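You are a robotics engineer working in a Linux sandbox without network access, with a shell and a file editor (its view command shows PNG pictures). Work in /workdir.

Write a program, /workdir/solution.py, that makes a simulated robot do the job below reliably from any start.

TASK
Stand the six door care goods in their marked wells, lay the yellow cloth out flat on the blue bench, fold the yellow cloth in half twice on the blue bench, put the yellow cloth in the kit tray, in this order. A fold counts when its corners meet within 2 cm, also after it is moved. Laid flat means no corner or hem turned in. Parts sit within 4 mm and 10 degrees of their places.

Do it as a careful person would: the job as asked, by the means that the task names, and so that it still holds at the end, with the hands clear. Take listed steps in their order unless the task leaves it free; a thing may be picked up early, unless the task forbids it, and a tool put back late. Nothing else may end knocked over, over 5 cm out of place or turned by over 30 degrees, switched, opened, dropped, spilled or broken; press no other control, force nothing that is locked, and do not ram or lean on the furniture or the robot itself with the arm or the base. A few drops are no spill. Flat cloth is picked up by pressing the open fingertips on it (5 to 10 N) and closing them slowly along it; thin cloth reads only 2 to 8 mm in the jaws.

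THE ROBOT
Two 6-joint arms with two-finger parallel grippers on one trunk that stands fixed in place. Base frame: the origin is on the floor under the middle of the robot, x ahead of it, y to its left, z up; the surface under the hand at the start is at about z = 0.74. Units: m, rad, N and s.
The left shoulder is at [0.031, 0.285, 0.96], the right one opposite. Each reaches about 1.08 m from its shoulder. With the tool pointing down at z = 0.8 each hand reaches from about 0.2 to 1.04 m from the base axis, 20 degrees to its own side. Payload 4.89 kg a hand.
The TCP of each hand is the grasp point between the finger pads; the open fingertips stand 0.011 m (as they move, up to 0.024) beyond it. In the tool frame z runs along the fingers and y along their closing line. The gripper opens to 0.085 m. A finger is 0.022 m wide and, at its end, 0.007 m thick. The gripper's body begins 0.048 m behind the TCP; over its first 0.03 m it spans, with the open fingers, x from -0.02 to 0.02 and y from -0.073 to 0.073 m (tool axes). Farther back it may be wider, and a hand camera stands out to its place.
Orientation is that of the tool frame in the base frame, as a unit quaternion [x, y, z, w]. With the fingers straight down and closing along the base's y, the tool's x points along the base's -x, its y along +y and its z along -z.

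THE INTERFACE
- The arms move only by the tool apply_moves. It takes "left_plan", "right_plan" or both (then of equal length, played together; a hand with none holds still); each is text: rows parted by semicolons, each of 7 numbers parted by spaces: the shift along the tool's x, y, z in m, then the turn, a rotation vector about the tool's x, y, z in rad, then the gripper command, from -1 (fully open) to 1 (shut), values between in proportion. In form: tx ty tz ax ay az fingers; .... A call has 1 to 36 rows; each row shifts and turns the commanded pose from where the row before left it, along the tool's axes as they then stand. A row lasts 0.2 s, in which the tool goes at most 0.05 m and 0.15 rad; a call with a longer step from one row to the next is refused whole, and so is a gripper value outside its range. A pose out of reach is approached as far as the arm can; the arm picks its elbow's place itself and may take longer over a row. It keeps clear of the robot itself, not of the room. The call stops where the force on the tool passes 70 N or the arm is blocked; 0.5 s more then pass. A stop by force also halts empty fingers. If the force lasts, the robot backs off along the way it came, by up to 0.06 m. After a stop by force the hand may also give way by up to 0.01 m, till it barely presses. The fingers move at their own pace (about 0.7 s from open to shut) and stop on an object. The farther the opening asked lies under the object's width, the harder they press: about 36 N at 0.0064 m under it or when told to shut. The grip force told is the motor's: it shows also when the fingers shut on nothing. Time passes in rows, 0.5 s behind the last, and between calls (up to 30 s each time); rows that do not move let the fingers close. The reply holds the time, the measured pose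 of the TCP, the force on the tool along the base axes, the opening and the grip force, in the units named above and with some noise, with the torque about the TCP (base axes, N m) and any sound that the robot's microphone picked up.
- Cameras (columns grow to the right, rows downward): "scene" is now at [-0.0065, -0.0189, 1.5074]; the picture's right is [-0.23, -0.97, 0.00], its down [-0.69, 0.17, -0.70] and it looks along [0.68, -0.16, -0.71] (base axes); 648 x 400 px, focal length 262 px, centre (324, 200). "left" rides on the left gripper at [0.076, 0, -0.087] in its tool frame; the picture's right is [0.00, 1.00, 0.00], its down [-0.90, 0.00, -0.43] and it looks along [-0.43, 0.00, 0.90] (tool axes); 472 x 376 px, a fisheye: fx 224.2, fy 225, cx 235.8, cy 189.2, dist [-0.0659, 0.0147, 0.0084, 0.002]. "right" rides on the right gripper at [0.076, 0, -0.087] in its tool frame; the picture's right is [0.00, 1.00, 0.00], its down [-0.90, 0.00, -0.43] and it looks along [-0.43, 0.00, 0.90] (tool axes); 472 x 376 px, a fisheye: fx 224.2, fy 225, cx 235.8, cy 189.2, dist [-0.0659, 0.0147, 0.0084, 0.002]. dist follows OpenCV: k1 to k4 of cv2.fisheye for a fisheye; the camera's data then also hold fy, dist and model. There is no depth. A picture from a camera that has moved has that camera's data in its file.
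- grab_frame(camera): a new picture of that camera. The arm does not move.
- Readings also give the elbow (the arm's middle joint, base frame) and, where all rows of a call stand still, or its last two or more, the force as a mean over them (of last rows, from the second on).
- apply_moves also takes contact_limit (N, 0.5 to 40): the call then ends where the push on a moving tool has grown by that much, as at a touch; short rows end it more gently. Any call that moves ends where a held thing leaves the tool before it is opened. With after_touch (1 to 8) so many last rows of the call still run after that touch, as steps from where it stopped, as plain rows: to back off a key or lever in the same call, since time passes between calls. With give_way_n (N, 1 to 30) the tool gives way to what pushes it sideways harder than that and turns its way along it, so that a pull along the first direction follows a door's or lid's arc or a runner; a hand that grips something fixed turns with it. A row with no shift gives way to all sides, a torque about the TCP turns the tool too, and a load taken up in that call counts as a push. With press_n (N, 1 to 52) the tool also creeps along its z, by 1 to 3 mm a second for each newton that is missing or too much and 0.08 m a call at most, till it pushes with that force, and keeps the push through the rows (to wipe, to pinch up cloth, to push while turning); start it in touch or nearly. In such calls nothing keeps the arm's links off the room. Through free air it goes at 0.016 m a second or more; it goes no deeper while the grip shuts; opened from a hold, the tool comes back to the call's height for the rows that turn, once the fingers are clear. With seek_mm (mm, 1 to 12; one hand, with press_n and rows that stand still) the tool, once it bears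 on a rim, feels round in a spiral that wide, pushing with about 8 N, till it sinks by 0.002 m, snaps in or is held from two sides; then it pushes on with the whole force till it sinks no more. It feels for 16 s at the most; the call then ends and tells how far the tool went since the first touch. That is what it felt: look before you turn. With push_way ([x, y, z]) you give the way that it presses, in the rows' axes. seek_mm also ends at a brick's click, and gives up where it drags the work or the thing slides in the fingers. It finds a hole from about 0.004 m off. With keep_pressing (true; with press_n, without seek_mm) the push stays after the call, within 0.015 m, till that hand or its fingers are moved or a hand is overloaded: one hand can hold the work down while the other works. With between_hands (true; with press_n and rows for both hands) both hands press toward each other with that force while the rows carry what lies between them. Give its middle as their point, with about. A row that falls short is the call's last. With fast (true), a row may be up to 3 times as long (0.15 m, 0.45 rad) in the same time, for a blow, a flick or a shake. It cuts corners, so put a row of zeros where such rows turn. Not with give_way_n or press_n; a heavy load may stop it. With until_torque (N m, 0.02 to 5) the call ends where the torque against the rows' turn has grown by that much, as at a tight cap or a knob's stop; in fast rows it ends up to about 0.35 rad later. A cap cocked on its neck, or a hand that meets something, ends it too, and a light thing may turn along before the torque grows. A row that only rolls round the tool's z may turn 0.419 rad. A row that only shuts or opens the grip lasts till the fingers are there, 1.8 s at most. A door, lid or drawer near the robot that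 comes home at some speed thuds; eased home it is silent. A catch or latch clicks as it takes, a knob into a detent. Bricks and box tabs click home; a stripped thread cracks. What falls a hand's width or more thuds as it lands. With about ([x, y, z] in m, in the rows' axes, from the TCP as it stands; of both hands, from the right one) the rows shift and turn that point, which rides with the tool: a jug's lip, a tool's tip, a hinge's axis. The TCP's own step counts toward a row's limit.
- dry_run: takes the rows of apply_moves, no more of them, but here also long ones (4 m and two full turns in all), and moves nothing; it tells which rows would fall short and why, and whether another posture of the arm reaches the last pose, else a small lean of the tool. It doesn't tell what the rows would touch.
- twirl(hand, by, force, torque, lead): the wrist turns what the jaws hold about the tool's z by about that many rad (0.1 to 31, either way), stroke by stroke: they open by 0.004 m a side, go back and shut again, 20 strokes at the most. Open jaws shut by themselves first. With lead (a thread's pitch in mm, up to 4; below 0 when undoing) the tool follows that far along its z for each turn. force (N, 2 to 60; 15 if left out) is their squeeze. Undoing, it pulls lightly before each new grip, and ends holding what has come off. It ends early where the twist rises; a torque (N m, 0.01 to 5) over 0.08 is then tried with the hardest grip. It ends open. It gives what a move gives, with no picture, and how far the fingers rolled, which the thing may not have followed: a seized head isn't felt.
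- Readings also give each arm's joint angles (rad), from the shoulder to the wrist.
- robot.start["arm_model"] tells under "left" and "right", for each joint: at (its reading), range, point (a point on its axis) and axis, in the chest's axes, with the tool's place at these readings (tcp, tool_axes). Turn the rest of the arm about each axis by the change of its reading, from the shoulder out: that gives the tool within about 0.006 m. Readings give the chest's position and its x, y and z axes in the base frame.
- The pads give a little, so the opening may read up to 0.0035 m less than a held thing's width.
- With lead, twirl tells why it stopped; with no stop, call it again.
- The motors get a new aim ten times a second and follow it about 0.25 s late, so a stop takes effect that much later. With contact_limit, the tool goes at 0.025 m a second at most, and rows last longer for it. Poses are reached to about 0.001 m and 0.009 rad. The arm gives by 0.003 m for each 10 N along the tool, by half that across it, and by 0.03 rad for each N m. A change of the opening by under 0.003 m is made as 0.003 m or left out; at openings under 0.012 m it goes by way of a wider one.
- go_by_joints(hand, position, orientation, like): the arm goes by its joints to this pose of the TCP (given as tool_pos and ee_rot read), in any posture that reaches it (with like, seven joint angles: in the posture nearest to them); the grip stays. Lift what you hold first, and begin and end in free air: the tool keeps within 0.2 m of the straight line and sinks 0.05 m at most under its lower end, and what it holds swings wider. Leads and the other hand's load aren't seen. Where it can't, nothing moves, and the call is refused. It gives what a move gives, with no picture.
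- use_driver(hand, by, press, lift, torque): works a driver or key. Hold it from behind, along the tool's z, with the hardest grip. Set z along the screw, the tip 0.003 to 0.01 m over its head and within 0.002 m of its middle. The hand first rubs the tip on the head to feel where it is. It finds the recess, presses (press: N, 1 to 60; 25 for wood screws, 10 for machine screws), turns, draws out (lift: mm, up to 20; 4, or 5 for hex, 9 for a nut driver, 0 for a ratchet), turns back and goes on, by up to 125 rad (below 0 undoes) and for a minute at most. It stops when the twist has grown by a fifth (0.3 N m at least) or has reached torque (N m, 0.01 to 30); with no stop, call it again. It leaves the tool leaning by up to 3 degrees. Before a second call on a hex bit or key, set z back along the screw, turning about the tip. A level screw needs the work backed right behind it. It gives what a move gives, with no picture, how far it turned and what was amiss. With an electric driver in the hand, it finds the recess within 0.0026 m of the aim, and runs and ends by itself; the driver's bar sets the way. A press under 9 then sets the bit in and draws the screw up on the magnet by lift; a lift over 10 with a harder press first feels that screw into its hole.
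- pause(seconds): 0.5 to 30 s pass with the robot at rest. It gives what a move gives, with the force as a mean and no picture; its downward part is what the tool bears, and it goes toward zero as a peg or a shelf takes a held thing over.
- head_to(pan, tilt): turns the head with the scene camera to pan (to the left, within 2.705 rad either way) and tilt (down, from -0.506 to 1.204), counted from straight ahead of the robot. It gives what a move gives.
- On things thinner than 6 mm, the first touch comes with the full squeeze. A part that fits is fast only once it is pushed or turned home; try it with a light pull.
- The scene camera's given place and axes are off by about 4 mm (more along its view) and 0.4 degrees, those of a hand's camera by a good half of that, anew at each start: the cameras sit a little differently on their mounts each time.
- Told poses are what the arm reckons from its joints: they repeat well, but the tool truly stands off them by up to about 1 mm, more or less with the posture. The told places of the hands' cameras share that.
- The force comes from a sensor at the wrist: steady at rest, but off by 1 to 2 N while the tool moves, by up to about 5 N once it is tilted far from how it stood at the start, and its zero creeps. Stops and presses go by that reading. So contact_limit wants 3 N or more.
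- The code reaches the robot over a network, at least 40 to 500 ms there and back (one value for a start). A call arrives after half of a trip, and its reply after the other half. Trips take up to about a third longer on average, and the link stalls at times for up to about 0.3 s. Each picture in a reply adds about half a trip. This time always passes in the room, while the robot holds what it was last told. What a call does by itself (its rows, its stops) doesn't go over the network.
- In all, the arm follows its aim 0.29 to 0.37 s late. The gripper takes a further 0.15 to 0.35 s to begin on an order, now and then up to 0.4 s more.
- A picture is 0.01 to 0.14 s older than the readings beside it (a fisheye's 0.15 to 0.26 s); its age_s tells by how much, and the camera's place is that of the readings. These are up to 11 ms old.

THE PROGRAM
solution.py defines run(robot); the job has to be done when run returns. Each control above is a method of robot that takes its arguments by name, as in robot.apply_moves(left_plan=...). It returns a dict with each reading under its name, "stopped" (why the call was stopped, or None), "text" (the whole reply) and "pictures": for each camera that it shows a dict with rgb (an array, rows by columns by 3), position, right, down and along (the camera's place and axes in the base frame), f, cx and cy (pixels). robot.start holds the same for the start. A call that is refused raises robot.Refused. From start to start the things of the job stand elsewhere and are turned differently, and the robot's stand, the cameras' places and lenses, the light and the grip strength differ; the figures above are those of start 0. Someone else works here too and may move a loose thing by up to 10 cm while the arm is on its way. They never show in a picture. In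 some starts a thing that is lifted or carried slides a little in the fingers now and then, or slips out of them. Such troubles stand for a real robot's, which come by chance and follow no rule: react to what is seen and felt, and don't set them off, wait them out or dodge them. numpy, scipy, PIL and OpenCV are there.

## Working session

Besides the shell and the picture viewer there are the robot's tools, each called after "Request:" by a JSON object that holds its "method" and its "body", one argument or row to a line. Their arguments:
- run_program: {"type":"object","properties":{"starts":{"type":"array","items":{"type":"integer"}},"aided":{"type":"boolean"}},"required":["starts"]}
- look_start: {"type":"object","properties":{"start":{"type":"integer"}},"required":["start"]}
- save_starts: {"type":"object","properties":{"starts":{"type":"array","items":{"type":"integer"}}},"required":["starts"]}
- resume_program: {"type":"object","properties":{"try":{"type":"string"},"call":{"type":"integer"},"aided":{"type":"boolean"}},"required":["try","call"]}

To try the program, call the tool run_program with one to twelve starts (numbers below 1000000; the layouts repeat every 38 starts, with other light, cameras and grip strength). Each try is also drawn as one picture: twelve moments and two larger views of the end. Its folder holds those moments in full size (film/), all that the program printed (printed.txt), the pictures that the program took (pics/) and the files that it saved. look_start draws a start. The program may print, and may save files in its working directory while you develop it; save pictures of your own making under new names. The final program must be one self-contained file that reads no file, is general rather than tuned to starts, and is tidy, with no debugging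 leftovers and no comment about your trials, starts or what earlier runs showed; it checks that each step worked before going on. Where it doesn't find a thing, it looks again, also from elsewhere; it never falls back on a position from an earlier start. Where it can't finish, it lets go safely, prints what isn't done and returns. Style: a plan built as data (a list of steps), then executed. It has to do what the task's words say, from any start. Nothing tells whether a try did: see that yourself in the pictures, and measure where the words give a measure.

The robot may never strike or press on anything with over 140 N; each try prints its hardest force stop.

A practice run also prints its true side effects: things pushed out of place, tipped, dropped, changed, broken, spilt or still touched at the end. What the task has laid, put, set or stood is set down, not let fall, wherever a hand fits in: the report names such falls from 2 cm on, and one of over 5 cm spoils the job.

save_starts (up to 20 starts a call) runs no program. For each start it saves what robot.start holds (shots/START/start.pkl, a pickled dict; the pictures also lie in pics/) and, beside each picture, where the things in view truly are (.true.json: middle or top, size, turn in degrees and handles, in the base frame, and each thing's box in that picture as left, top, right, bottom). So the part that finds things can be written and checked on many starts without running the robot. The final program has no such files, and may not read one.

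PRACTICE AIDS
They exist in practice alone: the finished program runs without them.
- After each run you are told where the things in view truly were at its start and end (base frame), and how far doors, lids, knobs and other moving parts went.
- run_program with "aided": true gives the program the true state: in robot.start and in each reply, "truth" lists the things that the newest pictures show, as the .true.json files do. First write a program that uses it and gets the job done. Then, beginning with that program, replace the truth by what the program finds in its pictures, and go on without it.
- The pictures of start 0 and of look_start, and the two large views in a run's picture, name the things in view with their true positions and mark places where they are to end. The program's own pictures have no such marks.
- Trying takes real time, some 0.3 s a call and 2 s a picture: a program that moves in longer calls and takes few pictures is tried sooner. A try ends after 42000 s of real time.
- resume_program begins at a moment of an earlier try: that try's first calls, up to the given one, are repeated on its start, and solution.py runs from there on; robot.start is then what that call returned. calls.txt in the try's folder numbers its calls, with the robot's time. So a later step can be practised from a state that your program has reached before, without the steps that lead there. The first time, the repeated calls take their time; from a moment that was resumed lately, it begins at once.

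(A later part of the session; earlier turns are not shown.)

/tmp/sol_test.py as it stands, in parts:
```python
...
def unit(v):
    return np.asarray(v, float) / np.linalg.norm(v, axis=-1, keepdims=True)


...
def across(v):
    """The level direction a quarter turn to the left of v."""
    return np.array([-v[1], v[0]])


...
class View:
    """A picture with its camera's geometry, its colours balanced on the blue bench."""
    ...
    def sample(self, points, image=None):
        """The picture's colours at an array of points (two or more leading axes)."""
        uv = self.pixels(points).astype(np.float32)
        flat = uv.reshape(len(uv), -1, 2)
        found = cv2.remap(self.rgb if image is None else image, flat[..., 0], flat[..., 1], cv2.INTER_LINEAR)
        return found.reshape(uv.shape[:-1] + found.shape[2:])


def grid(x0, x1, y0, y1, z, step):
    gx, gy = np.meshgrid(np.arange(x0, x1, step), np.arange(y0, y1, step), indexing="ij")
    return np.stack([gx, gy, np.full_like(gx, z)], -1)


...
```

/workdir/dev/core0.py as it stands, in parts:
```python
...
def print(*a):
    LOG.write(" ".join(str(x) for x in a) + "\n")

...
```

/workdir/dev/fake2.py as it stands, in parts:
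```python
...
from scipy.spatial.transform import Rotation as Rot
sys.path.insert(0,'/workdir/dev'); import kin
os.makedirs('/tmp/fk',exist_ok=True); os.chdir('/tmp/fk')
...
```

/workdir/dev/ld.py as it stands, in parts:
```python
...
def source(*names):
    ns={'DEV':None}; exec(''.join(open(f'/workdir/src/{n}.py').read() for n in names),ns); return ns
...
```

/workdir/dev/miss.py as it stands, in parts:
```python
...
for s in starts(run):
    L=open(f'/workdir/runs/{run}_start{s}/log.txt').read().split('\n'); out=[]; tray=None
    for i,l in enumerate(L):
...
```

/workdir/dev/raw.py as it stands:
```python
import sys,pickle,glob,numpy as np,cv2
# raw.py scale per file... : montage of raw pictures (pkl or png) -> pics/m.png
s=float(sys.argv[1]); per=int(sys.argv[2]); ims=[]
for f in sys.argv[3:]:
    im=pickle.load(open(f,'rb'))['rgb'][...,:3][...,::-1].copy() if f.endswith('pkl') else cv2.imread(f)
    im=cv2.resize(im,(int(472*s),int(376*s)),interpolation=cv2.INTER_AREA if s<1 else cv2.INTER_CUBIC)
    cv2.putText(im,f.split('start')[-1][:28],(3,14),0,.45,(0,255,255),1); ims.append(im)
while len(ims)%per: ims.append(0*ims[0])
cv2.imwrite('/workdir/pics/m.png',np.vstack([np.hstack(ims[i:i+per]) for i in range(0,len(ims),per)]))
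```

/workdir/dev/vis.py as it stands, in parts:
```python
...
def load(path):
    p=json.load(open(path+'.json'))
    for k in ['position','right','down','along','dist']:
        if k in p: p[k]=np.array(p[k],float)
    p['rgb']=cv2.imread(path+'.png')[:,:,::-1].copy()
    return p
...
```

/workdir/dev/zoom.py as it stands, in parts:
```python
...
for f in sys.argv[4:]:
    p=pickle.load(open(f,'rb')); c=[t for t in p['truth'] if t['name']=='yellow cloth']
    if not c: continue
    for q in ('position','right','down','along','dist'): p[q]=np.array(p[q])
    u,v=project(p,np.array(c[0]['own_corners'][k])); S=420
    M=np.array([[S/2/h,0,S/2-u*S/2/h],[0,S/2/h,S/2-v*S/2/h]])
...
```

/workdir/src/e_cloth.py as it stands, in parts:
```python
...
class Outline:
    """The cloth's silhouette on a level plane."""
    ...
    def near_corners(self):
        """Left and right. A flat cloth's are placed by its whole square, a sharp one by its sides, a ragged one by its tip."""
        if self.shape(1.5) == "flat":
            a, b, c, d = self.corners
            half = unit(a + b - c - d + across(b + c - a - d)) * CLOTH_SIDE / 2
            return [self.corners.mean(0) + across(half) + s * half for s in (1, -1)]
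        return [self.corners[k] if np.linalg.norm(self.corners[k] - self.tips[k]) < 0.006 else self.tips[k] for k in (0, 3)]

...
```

View /workdir/pics/m.png

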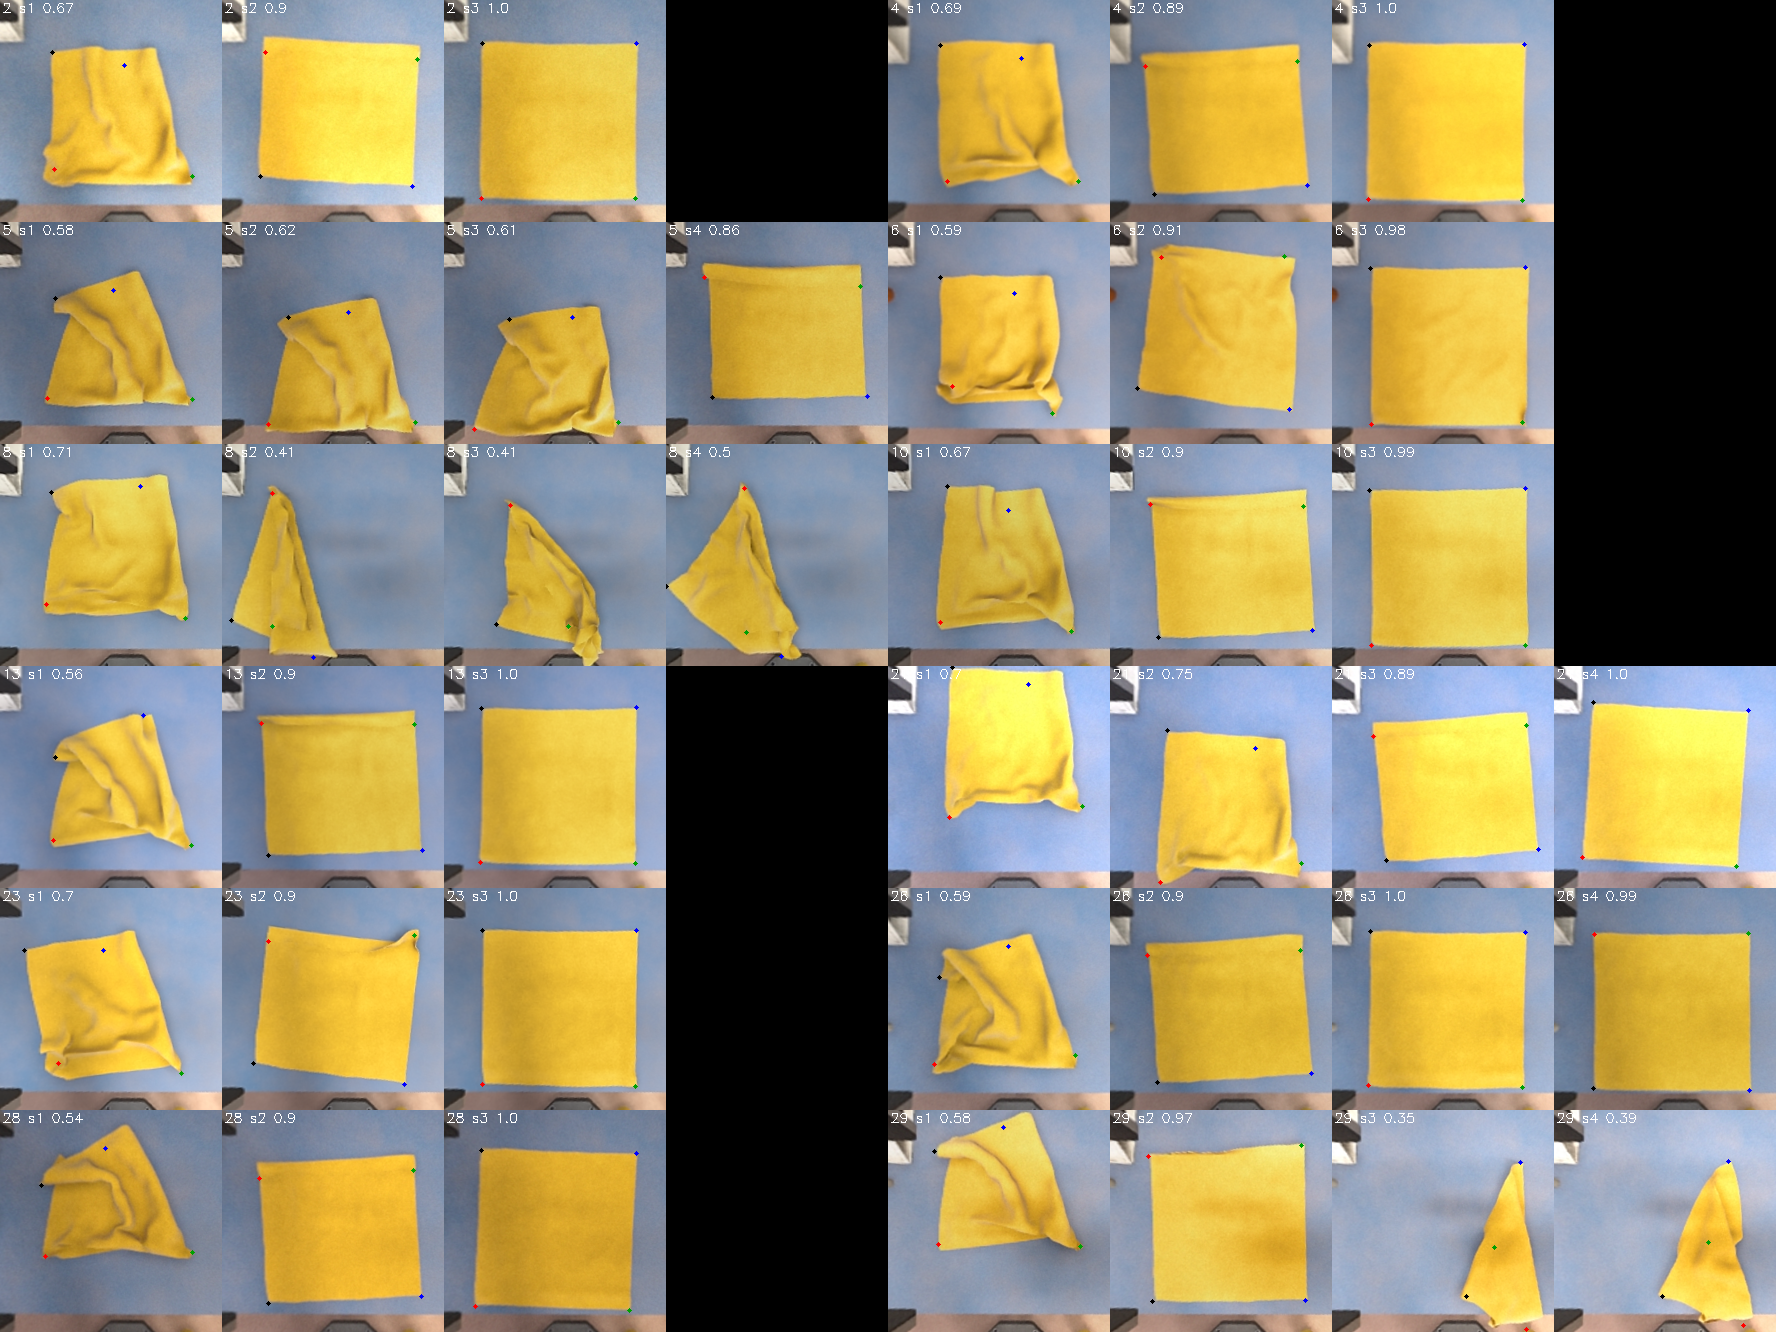

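```bash
cd /workdir; grep -v "^THING" runs/047_start8/log.txt | awk '/== g1/,/== s3/' | cut -c1-330
```

```text
== g1
ACT draw_out
  t=87.1 l [0.6917 0.0262 0.7934] e1.3 w=0.0000 g=32.1 F=[-0.4, 0.1, 0.6] r [ 0.6778 -0.2042  0.7935] e0.7 w=0.0000 g=32.2 F=[-0.3, -0.2, 0.5]   (3s)
  t=88.7 l [0.6909 0.0253 0.7665] e0.5 w=0.0000 g=31.9 F=[-0.1, 0.3, 0.1] r [ 0.6776 -0.204   0.7665] e0.9 w=0.0000 g=32.6 F=[-0.1, 0.0, 0.5]   (5s)
  t=90.3 l [0.691  0.0252 0.7657] e0.8 w=0.0000 g=32.3 F=[-0.7, 0.1, 4.2] r [ 0.6776 -0.2039  0.7656] e0.9 w=0.0000 g=31.9 F=[-0.5, -0.5, 4.2] {'press_n': 4, 'push_way': [0.002, 0.007, 1.0]}  (7s)
  t=93.0 l [0.6051 0.0258 0.7658] e1.1 w=0.0000 g=32.1 F=[1.2, -0.1, 3.7] r [ 0.6047 -0.2048  0.7656] e1.3 w=0.0000 g=31.7 F=[1.4, -0.2, 2.4] {'press_n': 4, 'push_way': [0.002, 0.007, 1.0]}  (12s)
  t=94.6 l [0.6035 0.0253 0.8119] e2.2 w=0.0000 g=32.1 F=[0.1, -0.2, -0.5] r [ 0.6037 -0.205   0.8129] e1.1 w=0.0000 g=31.8 F=[-0.2, -0.2, -0.4]   (7s)
CLOTH gdrag [[0.596, 0.034, 0.705], [0.583, -0.228, 0.74], [0.834, -0.151, 0.741], [0.837, 0.042, 0.741]] 0.766 0.77
  t=100.0 l [0.5383 0.014  0.7407] e0.5 w=0.0605 g=0.2 F=[-0.1, 0.0, 1.6] r [ 0.5381 -0.1937  0.7402] e0.6 w=0.0605 g=0.0 F=[-3.5, 2.3, 6.4]   (3s)
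  t=101.8 l [0.5828 0.0141 0.7404] e0.8 w=0.0601 g=0.1 F=[-0.8, 0.0, 1.4] r [ 0.584  -0.194   0.7411] e0.7 w=0.0605 g=0.0 F=[-3.8, 2.5, 6.0]   (2s)
  t=104.2 l [0.5797 0.0147 0.7787] e0.2 w=0.0605 g=0.2 F=[-0.4, -0.3, 1.2] r [ 0.5792 -0.1938  0.7786] e0.7 w=0.0605 g=0.1 F=[-3.1, 2.5, 5.8]   (6s)
  t=106.9 l [0.5651 0.0149 0.7602] e0.4 w=0.0144 g=0.0 F=[-0.5, -0.3, 1.4] r [ 0.5663 -0.1935  0.76  ] e1.2 w=0.0144 g=0.0 F=[-3.5, 2.6, 6.3]   (10s)
  t=113.3 l [0.5651 0.0151 0.76  ] e0.3 w=0.0047 g=0.1 F=[-0.6, -0.6, 1.5] r [ 0.5663 -0.1935  0.7601] e0.1 w=0.0072 g=0.0 F=[-2.9, 2.1, 6.1]   (24s)
  t=115.3 l [0.5654 0.0288 0.7602] e0.5 w=0.0047 g=0.2 F=[-0.4, -0.5, 1.7] r [ 0.5648 -0.2084  0.7604] e0.6 w=0.0072 g=0.1 F=[-3.0, 2.9, 5.8]   (9s)
  t=117.4 l [0.5653 0.0287 0.7601] e0.2 w=0.0022 g=39.9 F=[-0.6, -0.5, 1.3] r [ 0.5648 -0.2084  0.7604] e0.0 w=0.0007 g=25.7 F=[-3.7, 3.0, 6.1]   (10s)
BITE 0.008859412086189223 0.5868594120861892
CLOTH gbit [[0.583, 0.046, 0.751], [0.59, -0.238, 0.741], [0.834, -0.151, 0.741], [0.834, 0.044, 0.741]] 0.766 0.78
  t=121.8 l [0.6644 0.0278 1.0149] e86.7 w=0.0014 g=39.8 F=[-0.1, -0.1, -0.2] r [ 0.6631 -0.2079  1.0155] e86.7 w=0.0000 g=15.2 F=[-0.9, 0.9, 1.4]  {'stopped': 'stopped in row 7 (right hand): the held thing left the tool; the commanded pose is now the measured one'} (15s)
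TROUBLE stopped in row 7 (right hand): the held thing left the tool; the commanded pose is now the measured one
  t=123.7 l [0.6998 0.0337 1.0926] e0.4 w=0.0014 g=39.6 F=[-0.4, 0.1, -0.5] r [ 0.6995 -0.2142  1.0939] e1.1 w=0.0000 g=16.0 F=[-0.7, 1.1, -0.5]   (9s)
  t=128.3 l [0.867  0.0331 0.7824] e0.9 w=0.0014 g=39.8 F=[-0.8, 0.2, -0.1] r [ 0.8664 -0.214   0.7811] e1.6 w=0.0000 g=15.8 F=[-1.1, 1.1, 0.4]   (24s)
  t=130.5 l [0.8669 0.033  0.7826] e0.2 w=0.0295 g=0.0 F=[-0.5, 0.0, -0.4] r [ 0.8664 -0.2141  0.7814] e0.3 w=0.0299 g=0.0 F=[-0.6, 1.0, 0.5]   (9s)
  t=132.4 l [0.8596 0.0482 0.8301] e0.6 w=0.0295 g=0.0 F=[0.0, 0.1, -0.7] r [ 0.8594 -0.2286  0.8288] e0.3 w=0.0299 g=0.1 F=[-0.6, 1.2, 0.4]   (5s)
  t=134.4 l [0.8596 0.0482 0.8301] e0.0 w=0.0400 g=0.0 F=[0.1, 0.0, -0.4] r [ 0.8593 -0.2286  0.829 ] e0.2 w=0.0400 g=0.1 F=[-1.0, 1.3, 0.2]   (2s)
  t=136.1 l [0.8592 0.0484 0.88  ] e0.5 w=0.0396 g=0.0 F=[0.1, 0.2, -0.4] r [ 0.8595 -0.2286  0.8793] e0.4 w=0.0400 g=0.1 F=[-1.1, 1.3, 0.4]   (1s)
  t=138.7 l [0.6005 0.1795 0.9596] e0.8 w=0.0490 g=0.0 F=[0.4, 0.3, -0.3] r [ 0.7003 -0.0901  1.03  ] e0.3 w=0.0850 g=0.0 F=[0.5, -0.5, 0.0]   (2s)
CLOTH g1 [[0.886, 0.035, 0.742], [0.633, 0.034, 0.751], [0.575, -0.044, 0.671], [0.645, 0.112, 0.741]] 0.768 0.41
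OUTLINE area 0.397 len [0.1747 0.1629 0.3554 0.1969] blunt [0.027  0.0007 0.0423 0.0006] waves [0.0666 0.0293 0.0612 0.0816] corners [[0.62, 0.122], [0.786, 0.066], [0.941, 0.019], [0.598, -0.074]]
== s2
  t=142.6 l [0.6001 0.1797 0.9603] e0.4 w=0.0490 g=0.1 F=[-0.1, -0.2, -0.1] r [ 0.7602 -0.0909  1.0298] e0.9 w=0.0850 g=0.0 F=[-0.2, -0.3, 0.0]   (2s)
CLOTH s2 [[0.886, 0.035, 0.742], [0.633, 0.034, 0.751], [0.575, -0.044, 0.671], [0.645, 0.112, 0.741]] 0.768 0.41
OUTLINE area 0.392 len [0.1518 0.1827 0.3543 0.1959] blunt [0.0257 0.0009 0.043  0.0008] waves [0.0651 0.0292 0.0615 0.0824] corners [[0.62, 0.12], [0.765, 0.073], [0.939, 0.019], [0.597, -0.074]]
== g2
ACT pull_apart
  t=146.9 l [0.6    0.1805 0.9601] e0.5 w=0.0490 g=0.0 F=[0.2, 0.0, -0.2] r [0.6664 0.0002 0.9809] e1.1 w=0.0850 g=0.0 F=[0.2, -0.3, 0.2]   (2s)
CLOTH g2 [[0.886, 0.035, 0.742], [0.633, 0.034, 0.751], [0.575, -0.044, 0.671], [0.645, 0.112, 0.741]] 0.768 0.41
OUTLINE area 0.374 len [0.1302 0.178  0.3721 0.201 ] blunt [0.0081 0.0003 0.038  0.0023] waves [0.0658 0.0242 0.0569 0.0927] corners [[0.639, 0.108], [0.763, 0.068], [0.933, 0.016], [0.574, -0.082]]
  t=151.7 l [0.6105 0.0148 0.8926] e0.7 w=0.0000 g=32.5 F=[0.6, 0.7, -0.3] r [ 0.6098 -0.057   0.8927] e0.3 w=0.0000 g=29.3 F=[-0.6, 0.3, -0.5]   (2s)
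  t=153.7 l [0.61   0.0152 0.7925] e0.1 w=0.0000 g=31.9 F=[-0.4, 0.0, 0.4] r [ 0.6104 -0.0573  0.7921] e0.6 w=0.0000 g=29.5 F=[-0.1, 0.3, 0.5]   (2s)
  t=155.4 l [0.6101 0.0149 0.7691] e0.7 w=0.0000 g=32.4 F=[-0.2, 0.3, 1.3] r [ 0.6097 -0.0572  0.7691] e0.6 w=0.0000 g=29.4 F=[-0.7, 0.5, 0.1]   (5s)
  t=157.8 l [0.6102 0.015  0.7688] e0.3 w=0.0000 g=32.0 F=[-0.6, -0.3, 2.9] r [ 0.6096 -0.0574  0.7673] e1.8 w=0.0000 g=29.7 F=[-0.9, 0.4, 4.6] {'press_n': 4, 'push_way': [0.344, -0.001, 0.939]}  (12s)
CLOTH gpress [[0.886, 0.035, 0.742], [0.633, 0.033, 0.751], [0.569, -0.043, 0.674], [0.645, 0.112, 0.741]] 0.768 0.42
  t=163.2 l [0.6406 0.0116 0.768 ] e23.5 w=0.0000 g=32.2 F=[-0.4, 0.5, 0.4] r [ 0.638  -0.1617  0.7674] e53.0 w=0.0000 g=29.6 F=[0.0, -0.1, 2.2] {'press_n': 4, 'push_way': [0.344, -0.001, 0.939]} {'stopped': 'stopped in row 13 (right hand): the force on the tool passed its limit at 73 N (the readings are from after the stop); th
TROUBLE stopped in row 13 (right hand): the force on the tool passed its limit at 73 N (the readings are from after the stop); the commanded pose is now the measured one
  t=165.4 l [0.6405 0.0111 0.768 ] e0.5 w=0.0299 g=0.0 F=[-0.3, 0.6, 0.1] r [ 0.6379 -0.1599  0.7673] e1.8 w=0.0299 g=0.0 F=[0.3, -0.1, 2.7]   (10s)
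  t=167.2 l [0.64   0.0309 0.8144] e0.9 w=0.0299 g=0.1 F=[-0.1, -0.5, -0.3] r [ 0.6379 -0.1798  0.8133] e0.5 w=0.0299 g=0.0 F=[-0.4, 0.8, -0.6]   (7s)
  t=169.3 l [0.64   0.031  0.8144] e0.1 w=0.0400 g=0.1 F=[0.1, -0.1, -0.5] r [ 0.6379 -0.1797  0.8133] e0.1 w=0.0400 g=0.1 F=[-0.5, 1.0, -0.5]   (2s)
  t=170.9 l [0.6398 0.031  0.8642] e0.3 w=0.0400 g=0.0 F=[-0.5, 0.0, -0.4] r [ 0.6377 -0.1796  0.863 ] e0.4 w=0.0400 g=0.1 F=[-0.7, 0.4, -0.3]   (1s)
  t=174.0 l [0.5996 0.1805 0.959 ] e1.2 w=0.0508 g=0.2 F=[0.3, -0.4, -0.1] r [ 0.7004 -0.0899  1.0296] e0.6 w=0.0853 g=0.1 F=[-0.2, -0.7, 0.0]   (2s)
CLOTH g2 [[0.864, 0.004, 0.742], [0.634, -0.107, 0.766], [0.545, -0.137, 0.725], [0.637, 0.031, 0.741]] 0.797 0.41
OUTLINE area 0.404 len [0.1796 0.2094 0.4546 0.197 ] blunt [0.0018 0.0013 0.1442 0.0069] waves [0.0831 0.0475 0.065  0.0656] corners [[0.628, 0.016], [0.808, 0.008], [1.015, -0.02], [0.589, -0.177]]
== s3
```

```bash
cd /workdir; export OMP_NUM_THREADS=1; cat > dev/hem.py <<'E'
# hem.py RUN tag per starts: near hem close-ups with the press spots -> pics/m.png
import sys,pickle,glob,numpy as np,cv2
sys.path.insert(0,'/workdir/dev'); from ld import source
S=type('S',(),source('a_view','b_rig','c_find','d_goods','e_cloth')); ims=[]; run,tag,per=sys.argv[1],sys.argv[2],int(sys.argv[3])
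for s in sys.argv[4:]:
    f=sorted(glob.glob(f'/workdir/runs/{run}_start{s}/d*_{tag}_right.pkl'))[0]
    p=pickle.load(open(f,'rb')); v=S.View(p,p['mount']); o=S.Outline(v,.741,least=.08,window=(.53,1.09,-.31,.4))
    x1,y1,st=o.rim[:,0].min()+.1,.08,.00055
    im=np.clip(v.sample(S.grid(x1-220*st,x1,y1-620*st,y1,.741,st)),0,255).astype(np.uint8)[:220,:620][::-1,::-1,::-1].copy()
    l,r=o.near_corners(); line=S.unit(l-r); inw=-S.across(line)*.03
    px=lambda q:(int((y1-q[1])/st),int((x1-q[0])/st))
    for q in (l,r): cv2.circle(im,px(q),3,(0,0,255),-1)
    for q in (l+inw-.018*line,r+inw+.018*line): cv2.circle(im,px(q),4,(255,0,0),1)
    for t in p['truth'] or []:
        if t['name']=='yellow cloth':
            for c in t['own_corners']: cv2.circle(im,px(c),3,(0,0,0),-1)
    L=open(f'/workdir/runs/{run}_start{s}/log.txt').read().split('== '+tag+'\n')[1].split('BITE')[0].strip().split('\n')[-1]
    w=[x[2:] for x in L.split() if x.startswith('w=')]
    cv2.putText(im,f'{s} {w}',(200,13),0,.5,(255,255,255),1); ims.append(im)
while len(ims)%per: ims.append(0*ims[0])
cv2.imwrite('/workdir/pics/m.png',np.vstack([np.hstack(ims[i:i+per]) for i in range(0,len(ims),per)]))
E
python dev/hem.py 047 s1 3 2 4 5 6 8 10 13 21 23 26 28 29
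```

```text
(no output)
```

View /workdir/pics/m.png

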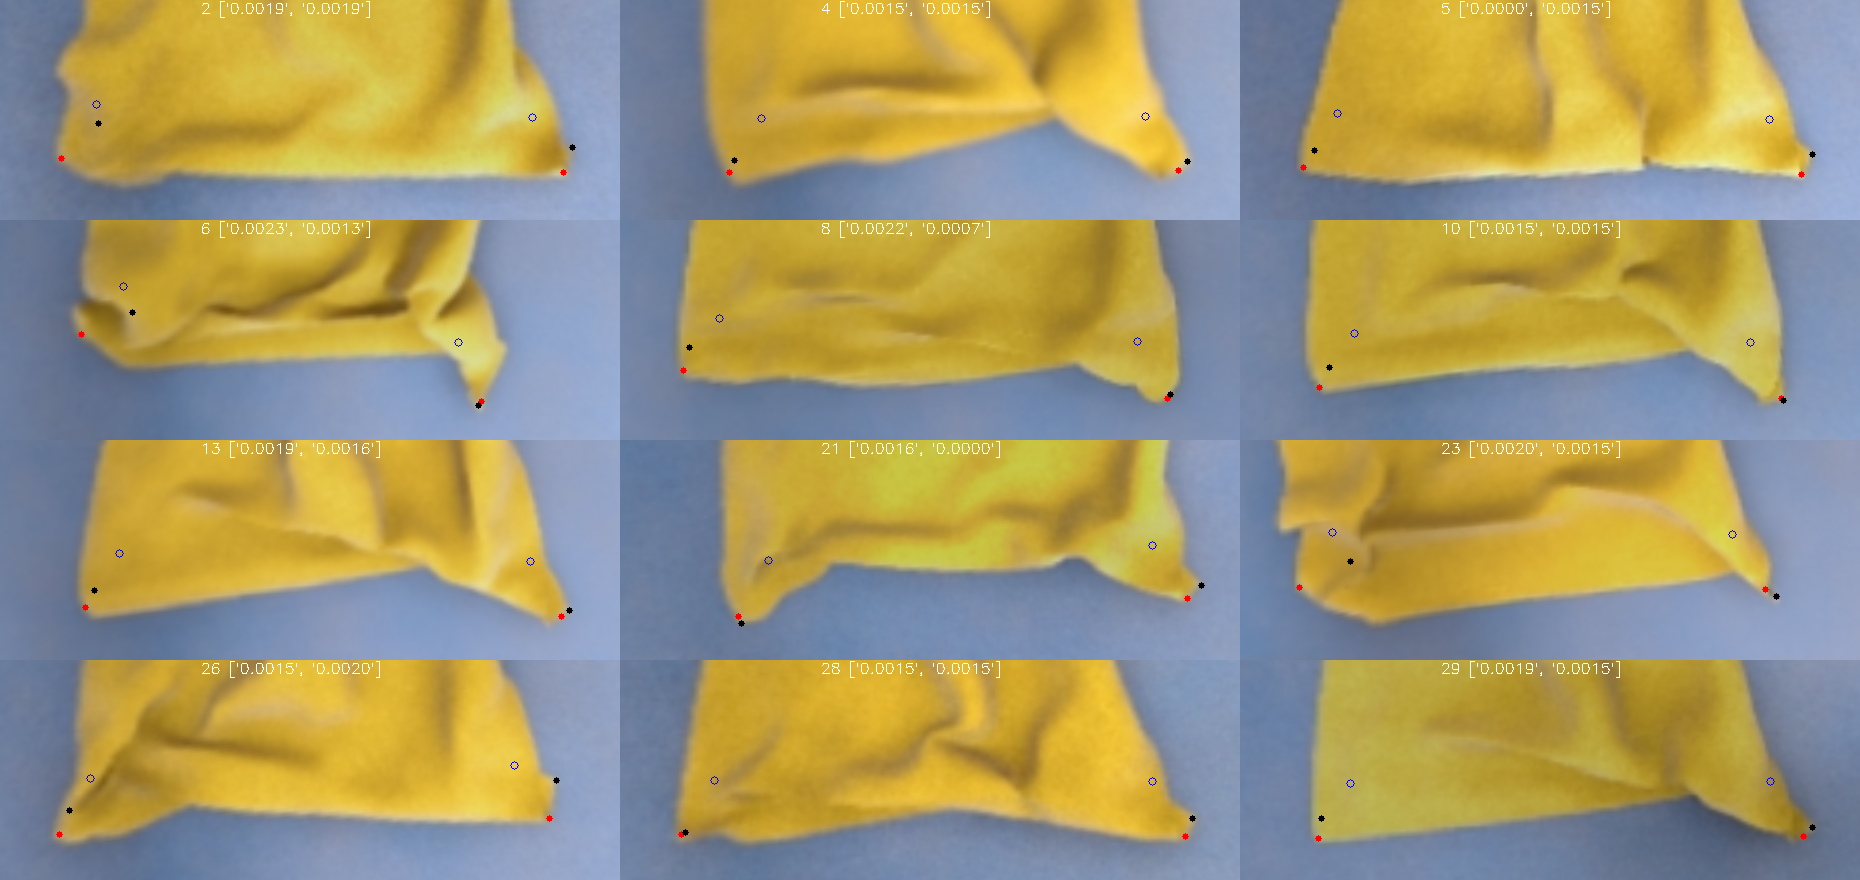

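```bash
cd /workdir; for s in 5 21 6 2; do echo "-- $s"; grep -E "^(CLOTH (s[123]|gdrag|gbit)|TROUBLE|ACT)" runs/047_start$s/log.txt | cut -c1-120 | head -14; grep -B1 BITE runs/047_start$s/log.txt | grep " l " | awk '{print $1,$3,$4,$5,$6,$7,$8,$9}' | head -3; done; export OMP_NUM_THREADS=1; python dev/raw.py 1 4 $(ls runs/047_start21/d*gdrag* | head -1) $(ls runs/047_start21/d*gbit* | head -1) $(ls runs/047_start8/d*gdrag* | head -1) $(ls runs/047_start8/d*gbit* | head -1)
```

```text
-- 5
ACT pull_apart
CLOTH s1 [[0.645, 0.039, 0.741], [0.643, -0.235, 0.743], [0.85, -0.086, 0.741], [0.834, 0.024, 0.741]] 0.78 0.58
ACT draw_out
CLOTH gdrag [[0.592, 0.041, 0.741], [0.584, -0.234, 0.743], [0.808, -0.111, 0.741], [0.799, 0.004, 0.741]] 0.775 0.62
CLOTH gbit [[0.594, 0.041, 0.743], [0.599, -0.236, 0.742], [0.808, -0.111, 0.741], [0.799, 0.004, 0.741]] 0.775 0.62
TROUBLE a hand has missed the cloth or a layer of it
CLOTH s2 [[0.595, 0.041, 0.742], [0.599, -0.238, 0.741], [0.808, -0.111, 0.741], [0.799, 0.004, 0.741]] 0.775 0.62
ACT draw_out
CLOTH gdrag [[0.588, 0.038, 0.73], [0.591, -0.238, 0.741], [0.802, -0.113, 0.741], [0.79, 0.005, 0.741]] 0.775 0.62
CLOTH gbit [[0.572, 0.071, 0.732], [0.599, -0.201, 0.742], [0.798, -0.114, 0.741], [0.793, 0.006, 0.741]] 0.773 0.61
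TROUBLE a hand has missed the cloth or a layer of it
CLOTH s3 [[0.586, 0.072, 0.718], [0.599, -0.201, 0.741], [0.798, -0.114, 0.741], [0.794, 0.006, 0.741]] 0.773 0.61
ACT draw_out
CLOTH gdrag [[0.585, 0.061, 0.7], [0.594, -0.208, 0.743], [0.795, -0.114, 0.741], [0.779, 0.013, 0.741]] 0.773 0.62
t=96.5 [0.5657 0.0288 0.7598] e0.1 w=0.0000 g=31.8 F=[-1.4,
t=181.3 [0.5592 0.0325 0.7596] e0.1 w=0.0077 g=13.5 F=[-1.1,
t=220.6 [0.5652 0.0486 0.7603] e0.1 w=0.0019 g=37.1 F=[-1.1,
-- 21
ACT pull_apart
CLOTH s1 [[0.693, 0.013, 0.741], [0.714, -0.24, 0.742], [0.944, -0.136, 0.741], [0.978, 0.008, 0.741]] 0.768 0.7
ACT draw_out
CLOTH gdrag [[0.571, 0.032, 0.754], [0.6, -0.232, 0.741], [0.824, -0.148, 0.741], [0.857, 0.021, 0.741]] 0.763 0.74
CLOTH gbit [[0.573, 0.036, 0.756], [0.605, -0.234, 0.741], [0.824, -0.147, 0.741], [0.857, 0.021, 0.741]] 0.764 0.74
TROUBLE a hand has missed the cloth or a layer of it
CLOTH s2 [[0.569, 0.035, 0.741], [0.605, -0.234, 0.741], [0.824, -0.147, 0.741], [0.857, 0.021, 0.741]] 0.764 0.75
ACT draw_out
CLOTH gdrag [[0.565, 0.036, 0.743], [0.587, -0.231, 0.74], [0.811, -0.148, 0.741], [0.855, 0.015, 0.741]] 0.763 0.75
CLOTH gbit [[0.572, 0.04, 0.757], [0.593, -0.234, 0.741], [0.811, -0.148, 0.741], [0.855, 0.015, 0.741]] 0.762 0.75
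CLOTH s3 [[0.846, 0.052, 0.745], [0.867, -0.24, 0.742], [0.631, -0.262, 0.741], [0.611, 0.027, 0.741]] 0.746 0.89
ACT draw_out
CLOTH gdrag [[0.803, 0.051, 0.742], [0.808, -0.241, 0.742], [0.573, -0.25, 0.731], [0.57, 0.038, 0.728]] 0.745 0.88
CLOTH gbit [[0.803, 0.051, 0.742], [0.808, -0.241, 0.742], [0.574, -0.25, 0.755], [0.572, 0.04, 0.757]] 0.757 0.89
t=98.8 [0.5648 0.015 0.7602] e0.2 w=0.0016 g=33.8 F=[1.2,
t=139.7 [0.5649 0.0239 0.7603] e0.0 w=0.0016 g=33.9 F=[1.0,
t=185.9 [0.5652 0.0245 0.7602] e0.1 w=0.0016 g=33.6 F=[0.7,
-- 6
ACT pull_apart
CLOTH s1 [[0.667, 0.007, 0.741], [0.616, -0.183, 0.749], [0.845, -0.11, 0.741], [0.874, 0.03, 0.741]] 0.777 0.59
ACT draw_out
CLOTH gdrag [[0.589, 0.01, 0.736], [0.572, -0.183, 0.745], [0.809, -0.107, 0.741], [0.798, 0.056, 0.741]] 0.774 0.63
CLOTH gbit [[0.596, 0.013, 0.747], [0.577, -0.181, 0.755], [0.809, -0.107, 0.741], [0.798, 0.056, 0.741]] 0.775 0.62
CLOTH s2 [[0.912, 0.032, 0.765], [0.914, -0.202, 0.741], [0.623, -0.212, 0.741], [0.664, 0.078, 0.741]] 0.765 0.91
ACT draw_out
CLOTH gdrag [[0.858, 0.066, 0.762], [0.866, -0.211, 0.743], [0.573, -0.22, 0.734], [0.578, 0.072, 0.738]] 0.762 0.96
CLOTH gbit [[0.858, 0.066, 0.762], [0.866, -0.211, 0.743], [0.576, -0.22, 0.755], [0.582, 0.071, 0.752]] 0.762 0.96
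CLOTH s3 [[0.596, 0.055, 0.741], [0.6, -0.232, 0.754], [0.894, -0.238, 0.741], [0.891, 0.056, 0.741]] 0.754 0.98
t=112.8 [0.5653 0.0168 0.7605] e0.0 w=0.0023 g=7.5 F=[-0.3,
t=165.6 [0.5653 0.0553 0.7597] e0.1 w=0.0017 g=34.0 F=[0.4,
-- 2
ACT pull_apart
CLOTH s1 [[0.658, 0.026, 0.741], [0.645, -0.235, 0.744], [0.856, -0.107, 0.741], [0.88, 0.031, 0.741]] 0.765 0.67
ACT draw_out
CLOTH gdrag [[0.594, 0.029, 0.743], [0.586, -0.235, 0.743], [0.811, -0.131, 0.741], [0.828, 0.039, 0.741]] 0.764 0.74
CLOTH gbit [[0.597, 0.04, 0.745], [0.605, -0.242, 0.741], [0.811, -0.131, 0.741], [0.828, 0.039, 0.741]] 0.763 0.74
CLOTH s2 [[0.88, 0.047, 0.742], [0.866, -0.242, 0.743], [0.626, -0.232, 0.741], [0.644, 0.057, 0.741]] 0.747 0.9
ACT draw_out
CLOTH gdrag [[0.808, 0.06, 0.742], [0.814, -0.229, 0.743], [0.575, -0.234, 0.733], [0.572, 0.055, 0.737]] 0.746 0.9
CLOTH gbit [[0.808, 0.06, 0.742], [0.814, -0.229, 0.743], [0.577, -0.234, 0.755], [0.577, 0.055, 0.755]] 0.756 0.9
CLOTH s3 [[0.603, 0.059, 0.741], [0.603, -0.233, 0.741], [0.897, -0.236, 0.741], [0.897, 0.057, 0.741]] 0.743 1.0
t=109.5 [0.5651 0.0299 0.7599] e0.1 w=0.0019 g=20.5 F=[1.1,
t=158.1 [0.5649 0.0404 0.7603] e0.1 w=0.0015 g=21.8 F=[1.5,
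```

View /workdir/pics/m.png

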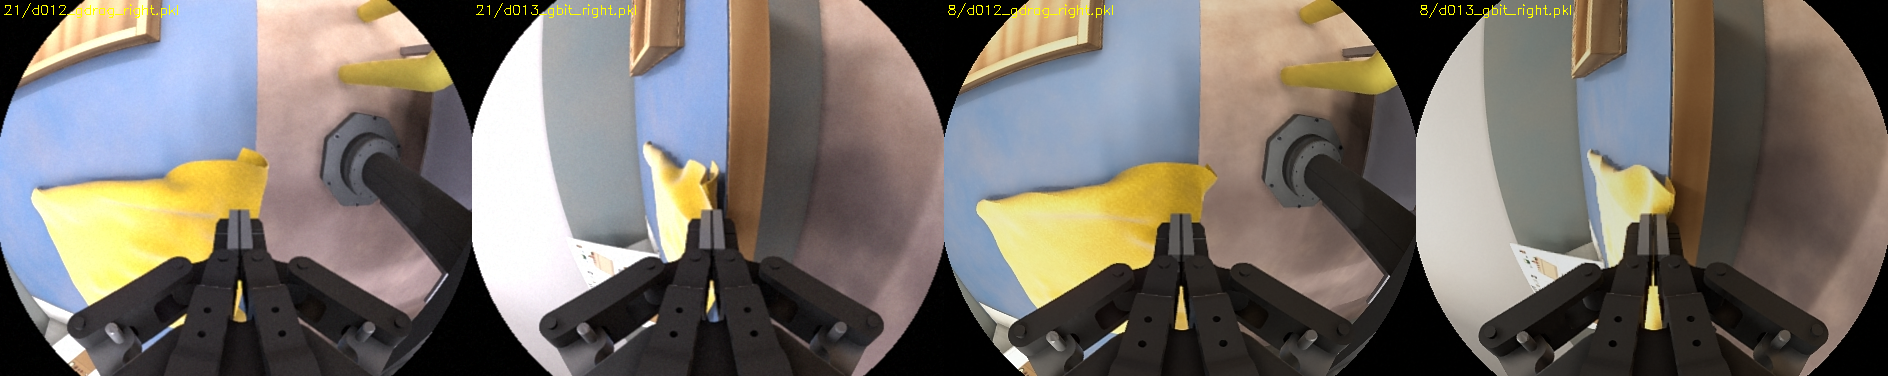

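```bash
cd /workdir; python - <<'E'
import glob,re,collections
rows=[]
for run in ('027','032','033','046','047'):
  for f in glob.glob(f'runs/{run}_start*/log.txt'):
    L=open(f).read().split('\n')
    for i,l in enumerate(L):
        if l.startswith('BITE'):
            w=[float(x) for x in re.findall(r'w=([\d.]+)',L[i-1])]
            nxt=[x for x in L[i+1:i+16]]
            bad=''
            for x in nxt:
                if x.startswith('==') and 'g' not in x[:4]: pass
                if x.startswith('=='): break
                if 'left the tool' in x: bad='slip'; break
                if 'missed the cloth' in x: bad='miss'; break
            if w: rows.append((min(w),bad,f))
c=collections.Counter((round(r[0],4) if r[0]<.0018 else .002,r[1]) for r in rows)
for k in sorted(c): print(k,c[k])
print([r for r in rows if r[1]=='slip'])
E
```

```text
(0.0, 'miss') 6
(0.0007, 'slip') 1
(0.0009, 'slip') 1
(0.0013, '') 2
(0.0014, '') 7
(0.0015, '') 43
(0.0016, '') 60
(0.0016, 'miss') 1
(0.0017, '') 9
(0.002, '') 114
[(0.0009, 'slip', 'runs/047_start29/log.txt'), (0.0007, 'slip', 'runs/047_start8/log.txt')]
```

```bash
cd /workdir; python - <<'E'
import glob,re,collections
import numpy as np
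for run in ('027','032','033'):
  for f in sorted(glob.glob(f'runs/{run}_start*/log.txt')):
    L=open(f).read().split('\n'); tag=''; out=[]
    for i,l in enumerate(L):
        if l.startswith('=='): tag=l[3:]
        if l.startswith('BITE') and tag in('gturn','gf2','gstow'):
            w=re.findall(r'w=([\d.]+)',L[i-1]); g=re.findall(r'g=([\d.]+)',L[i-1])
            out.append(f"{tag} {'/'.join(str(round(float(x)*1e4)) for x in w)} ({'/'.join(x.split('.')[0] for x in g)})")
    c=[l for l in L if l.startswith('CLOTH end')]
    gap=''
    if c:
        P=np.array(eval(c[-1][10:c[-1].index(']]')+2])); gap=round(1000*max(np.linalg.norm(a-b) for a in P for b in P))
    print(f[5:16],*out,'gap',gap)
E
ls runs/045_start137; head -5 runs/045_start137/calls.txt | cut -c1-300
```

```text
027_start40 gturn 20/20 (24/24) gf2 20/20 (23/23) gstow 27/27 (24/24) gap 10
027_start42 gturn 19/19 (38/37) gf2 19/19 (38/37) gstow 29/29 (37/37) gap 6
027_start44 gturn 19/19 (25/25) gf2 19/19 (26/26) gstow 27/32 (25/26) gap 10
027_start46 gturn 21/21 (35/35) gf2 21/21 (34/34) gstow 27/27 (34/35) gap 6
027_start47 gturn 20/20 (21/22) gf2 20/20 (22/21) gstow 29/32 (21/22) gap 4
027_start48 gturn 21/21 (42/43) gf2 16/21 (43/43) gf2 21/21 (42/42) gstow 29/29 (42/43) gap 23
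027_start49 gturn 21/21 (23/22) gf2 21/21 (22/22) gstow 28/32 (22/22) gap 5
027_start50 gturn 20/20 (44/43) gf2 20/20 (43/44) gstow 29/29 (43/44) gap 10
027_start51 gturn 20/20 (43/42) gf2 20/20 (42/43) gstow 29/29 (42/42) gap 9
027_start52 gap 
027_start53 gturn 19/19 (43/43) gf2 19/19 (43/43) gstow 29/29 (44/43) gap 12
027_start57 gturn 21/21 (42/43) gf2 21/21 (42/43) gstow 29/29 (42/42) gap 7
032_start58 gturn 20/20 (41/40) gf2 20/20 (40/41) gstow 29/29 (40/40) gap 6
032_start60 gturn 19/19 (40/41) gf2 19/19 (40/41) gstow 29/29 (40/40) gap 6
032_start62 gturn 20/20 (37/37) gf2 20/20 (37/37) gstow 28/28 (38/38) gap 11
032_start63 gturn 20/20 (40/40) gf2 20/20 (41/40) gstow 28/28 (40/41) gap 5
032_start64 gturn 22/22 (30/29) gf2 22/22 (30/29) gstow 29/29 (30/30) gap 6
032_start65 gturn 27/20 (2/21) gf2 20/20 (21/21) gstow 27/32 (22/22) gap 20
032_start67 gturn 19/19 (39/39) gf2 19/19 (39/39) gstow 29/29 (39/39) gap 8
032_start68 gturn 20/20 (21/21) gf2 20/20 (21/21) gstow 27/31 (22/21) gap 10
032_start69 gturn 19/19 (19/19) gf2 19/19 (19/20) gstow 29/29 (19/19) gap 5
032_start70 gturn 20/20 (22/23) gf2 20/20 (22/23) gstow 33/33 (23/22) gap 7
032_start72 gturn 20/20 (24/24) gf2 20/20 (25/24) gstow 27/27 (24/24) gap 7
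032_start73 gturn 21/21 (37/37) gf2 21/21 (37/36) gstow 27/27 (36/37) gap 13
033_start44 gturn 19/19 (26/25) gf2 19/19 (25/25) gstow 27/27 (26/25) gap 7
033_start48 gturn 21/21 (42/42) gf2 21/21 (42/42) gstow 29/29 (43/43) gap 5
033_start50 gturn 20/20 (43/44) gf2 20/20 (43/43) gstow 29/29 (44/43) gap 11
033_start51 gturn 20/20 (42/43) gf2 20/20 (43/43) gstow 29/29 (42/43) gap 10
033_start52 gturn 21/21 (23/22) gf2 21/21 (23/22) gstow 28/28 (22/22) gap 9
033_start53 gturn 19/19 (43/44) gf2 19/19 (44/43) gstow 29/29 (44/43) gap 9
033_start65 gturn 20/20 (21/21) gf2 20/20 (22/21) gstow 27/32 (22/21) gap 7
033_start66 gturn 20/20 (27/28) gf2 20/20 (27/27) gstow 27/27 (28/27) gap 5
033_start70 gturn 20/20 (22/22) gf2 20/20 (22/22) gstow 29/33 (23/23) gap 8
033_start71 gturn 20/20 (43/43) gf2 20/20 (43/44) gstow 27/27 (44/43) gap 6
033_start74 gturn 19/19 (20/21) gf2 19/19 (20/21) gstow 27/23 (20/21) gap 153
033_start75 gturn 21/21 (44/43) gf2 21/21 (43/43) gstow 27/27 (43/43) gap 5
calls.txt
film
film.png
pics
printed.txt
solution.py
1 2.6 s apply_moves
2 3.7 s pause
3 3.9 s grab_frame
4 7.7 s apply_moves
5 8.8 s pause
```

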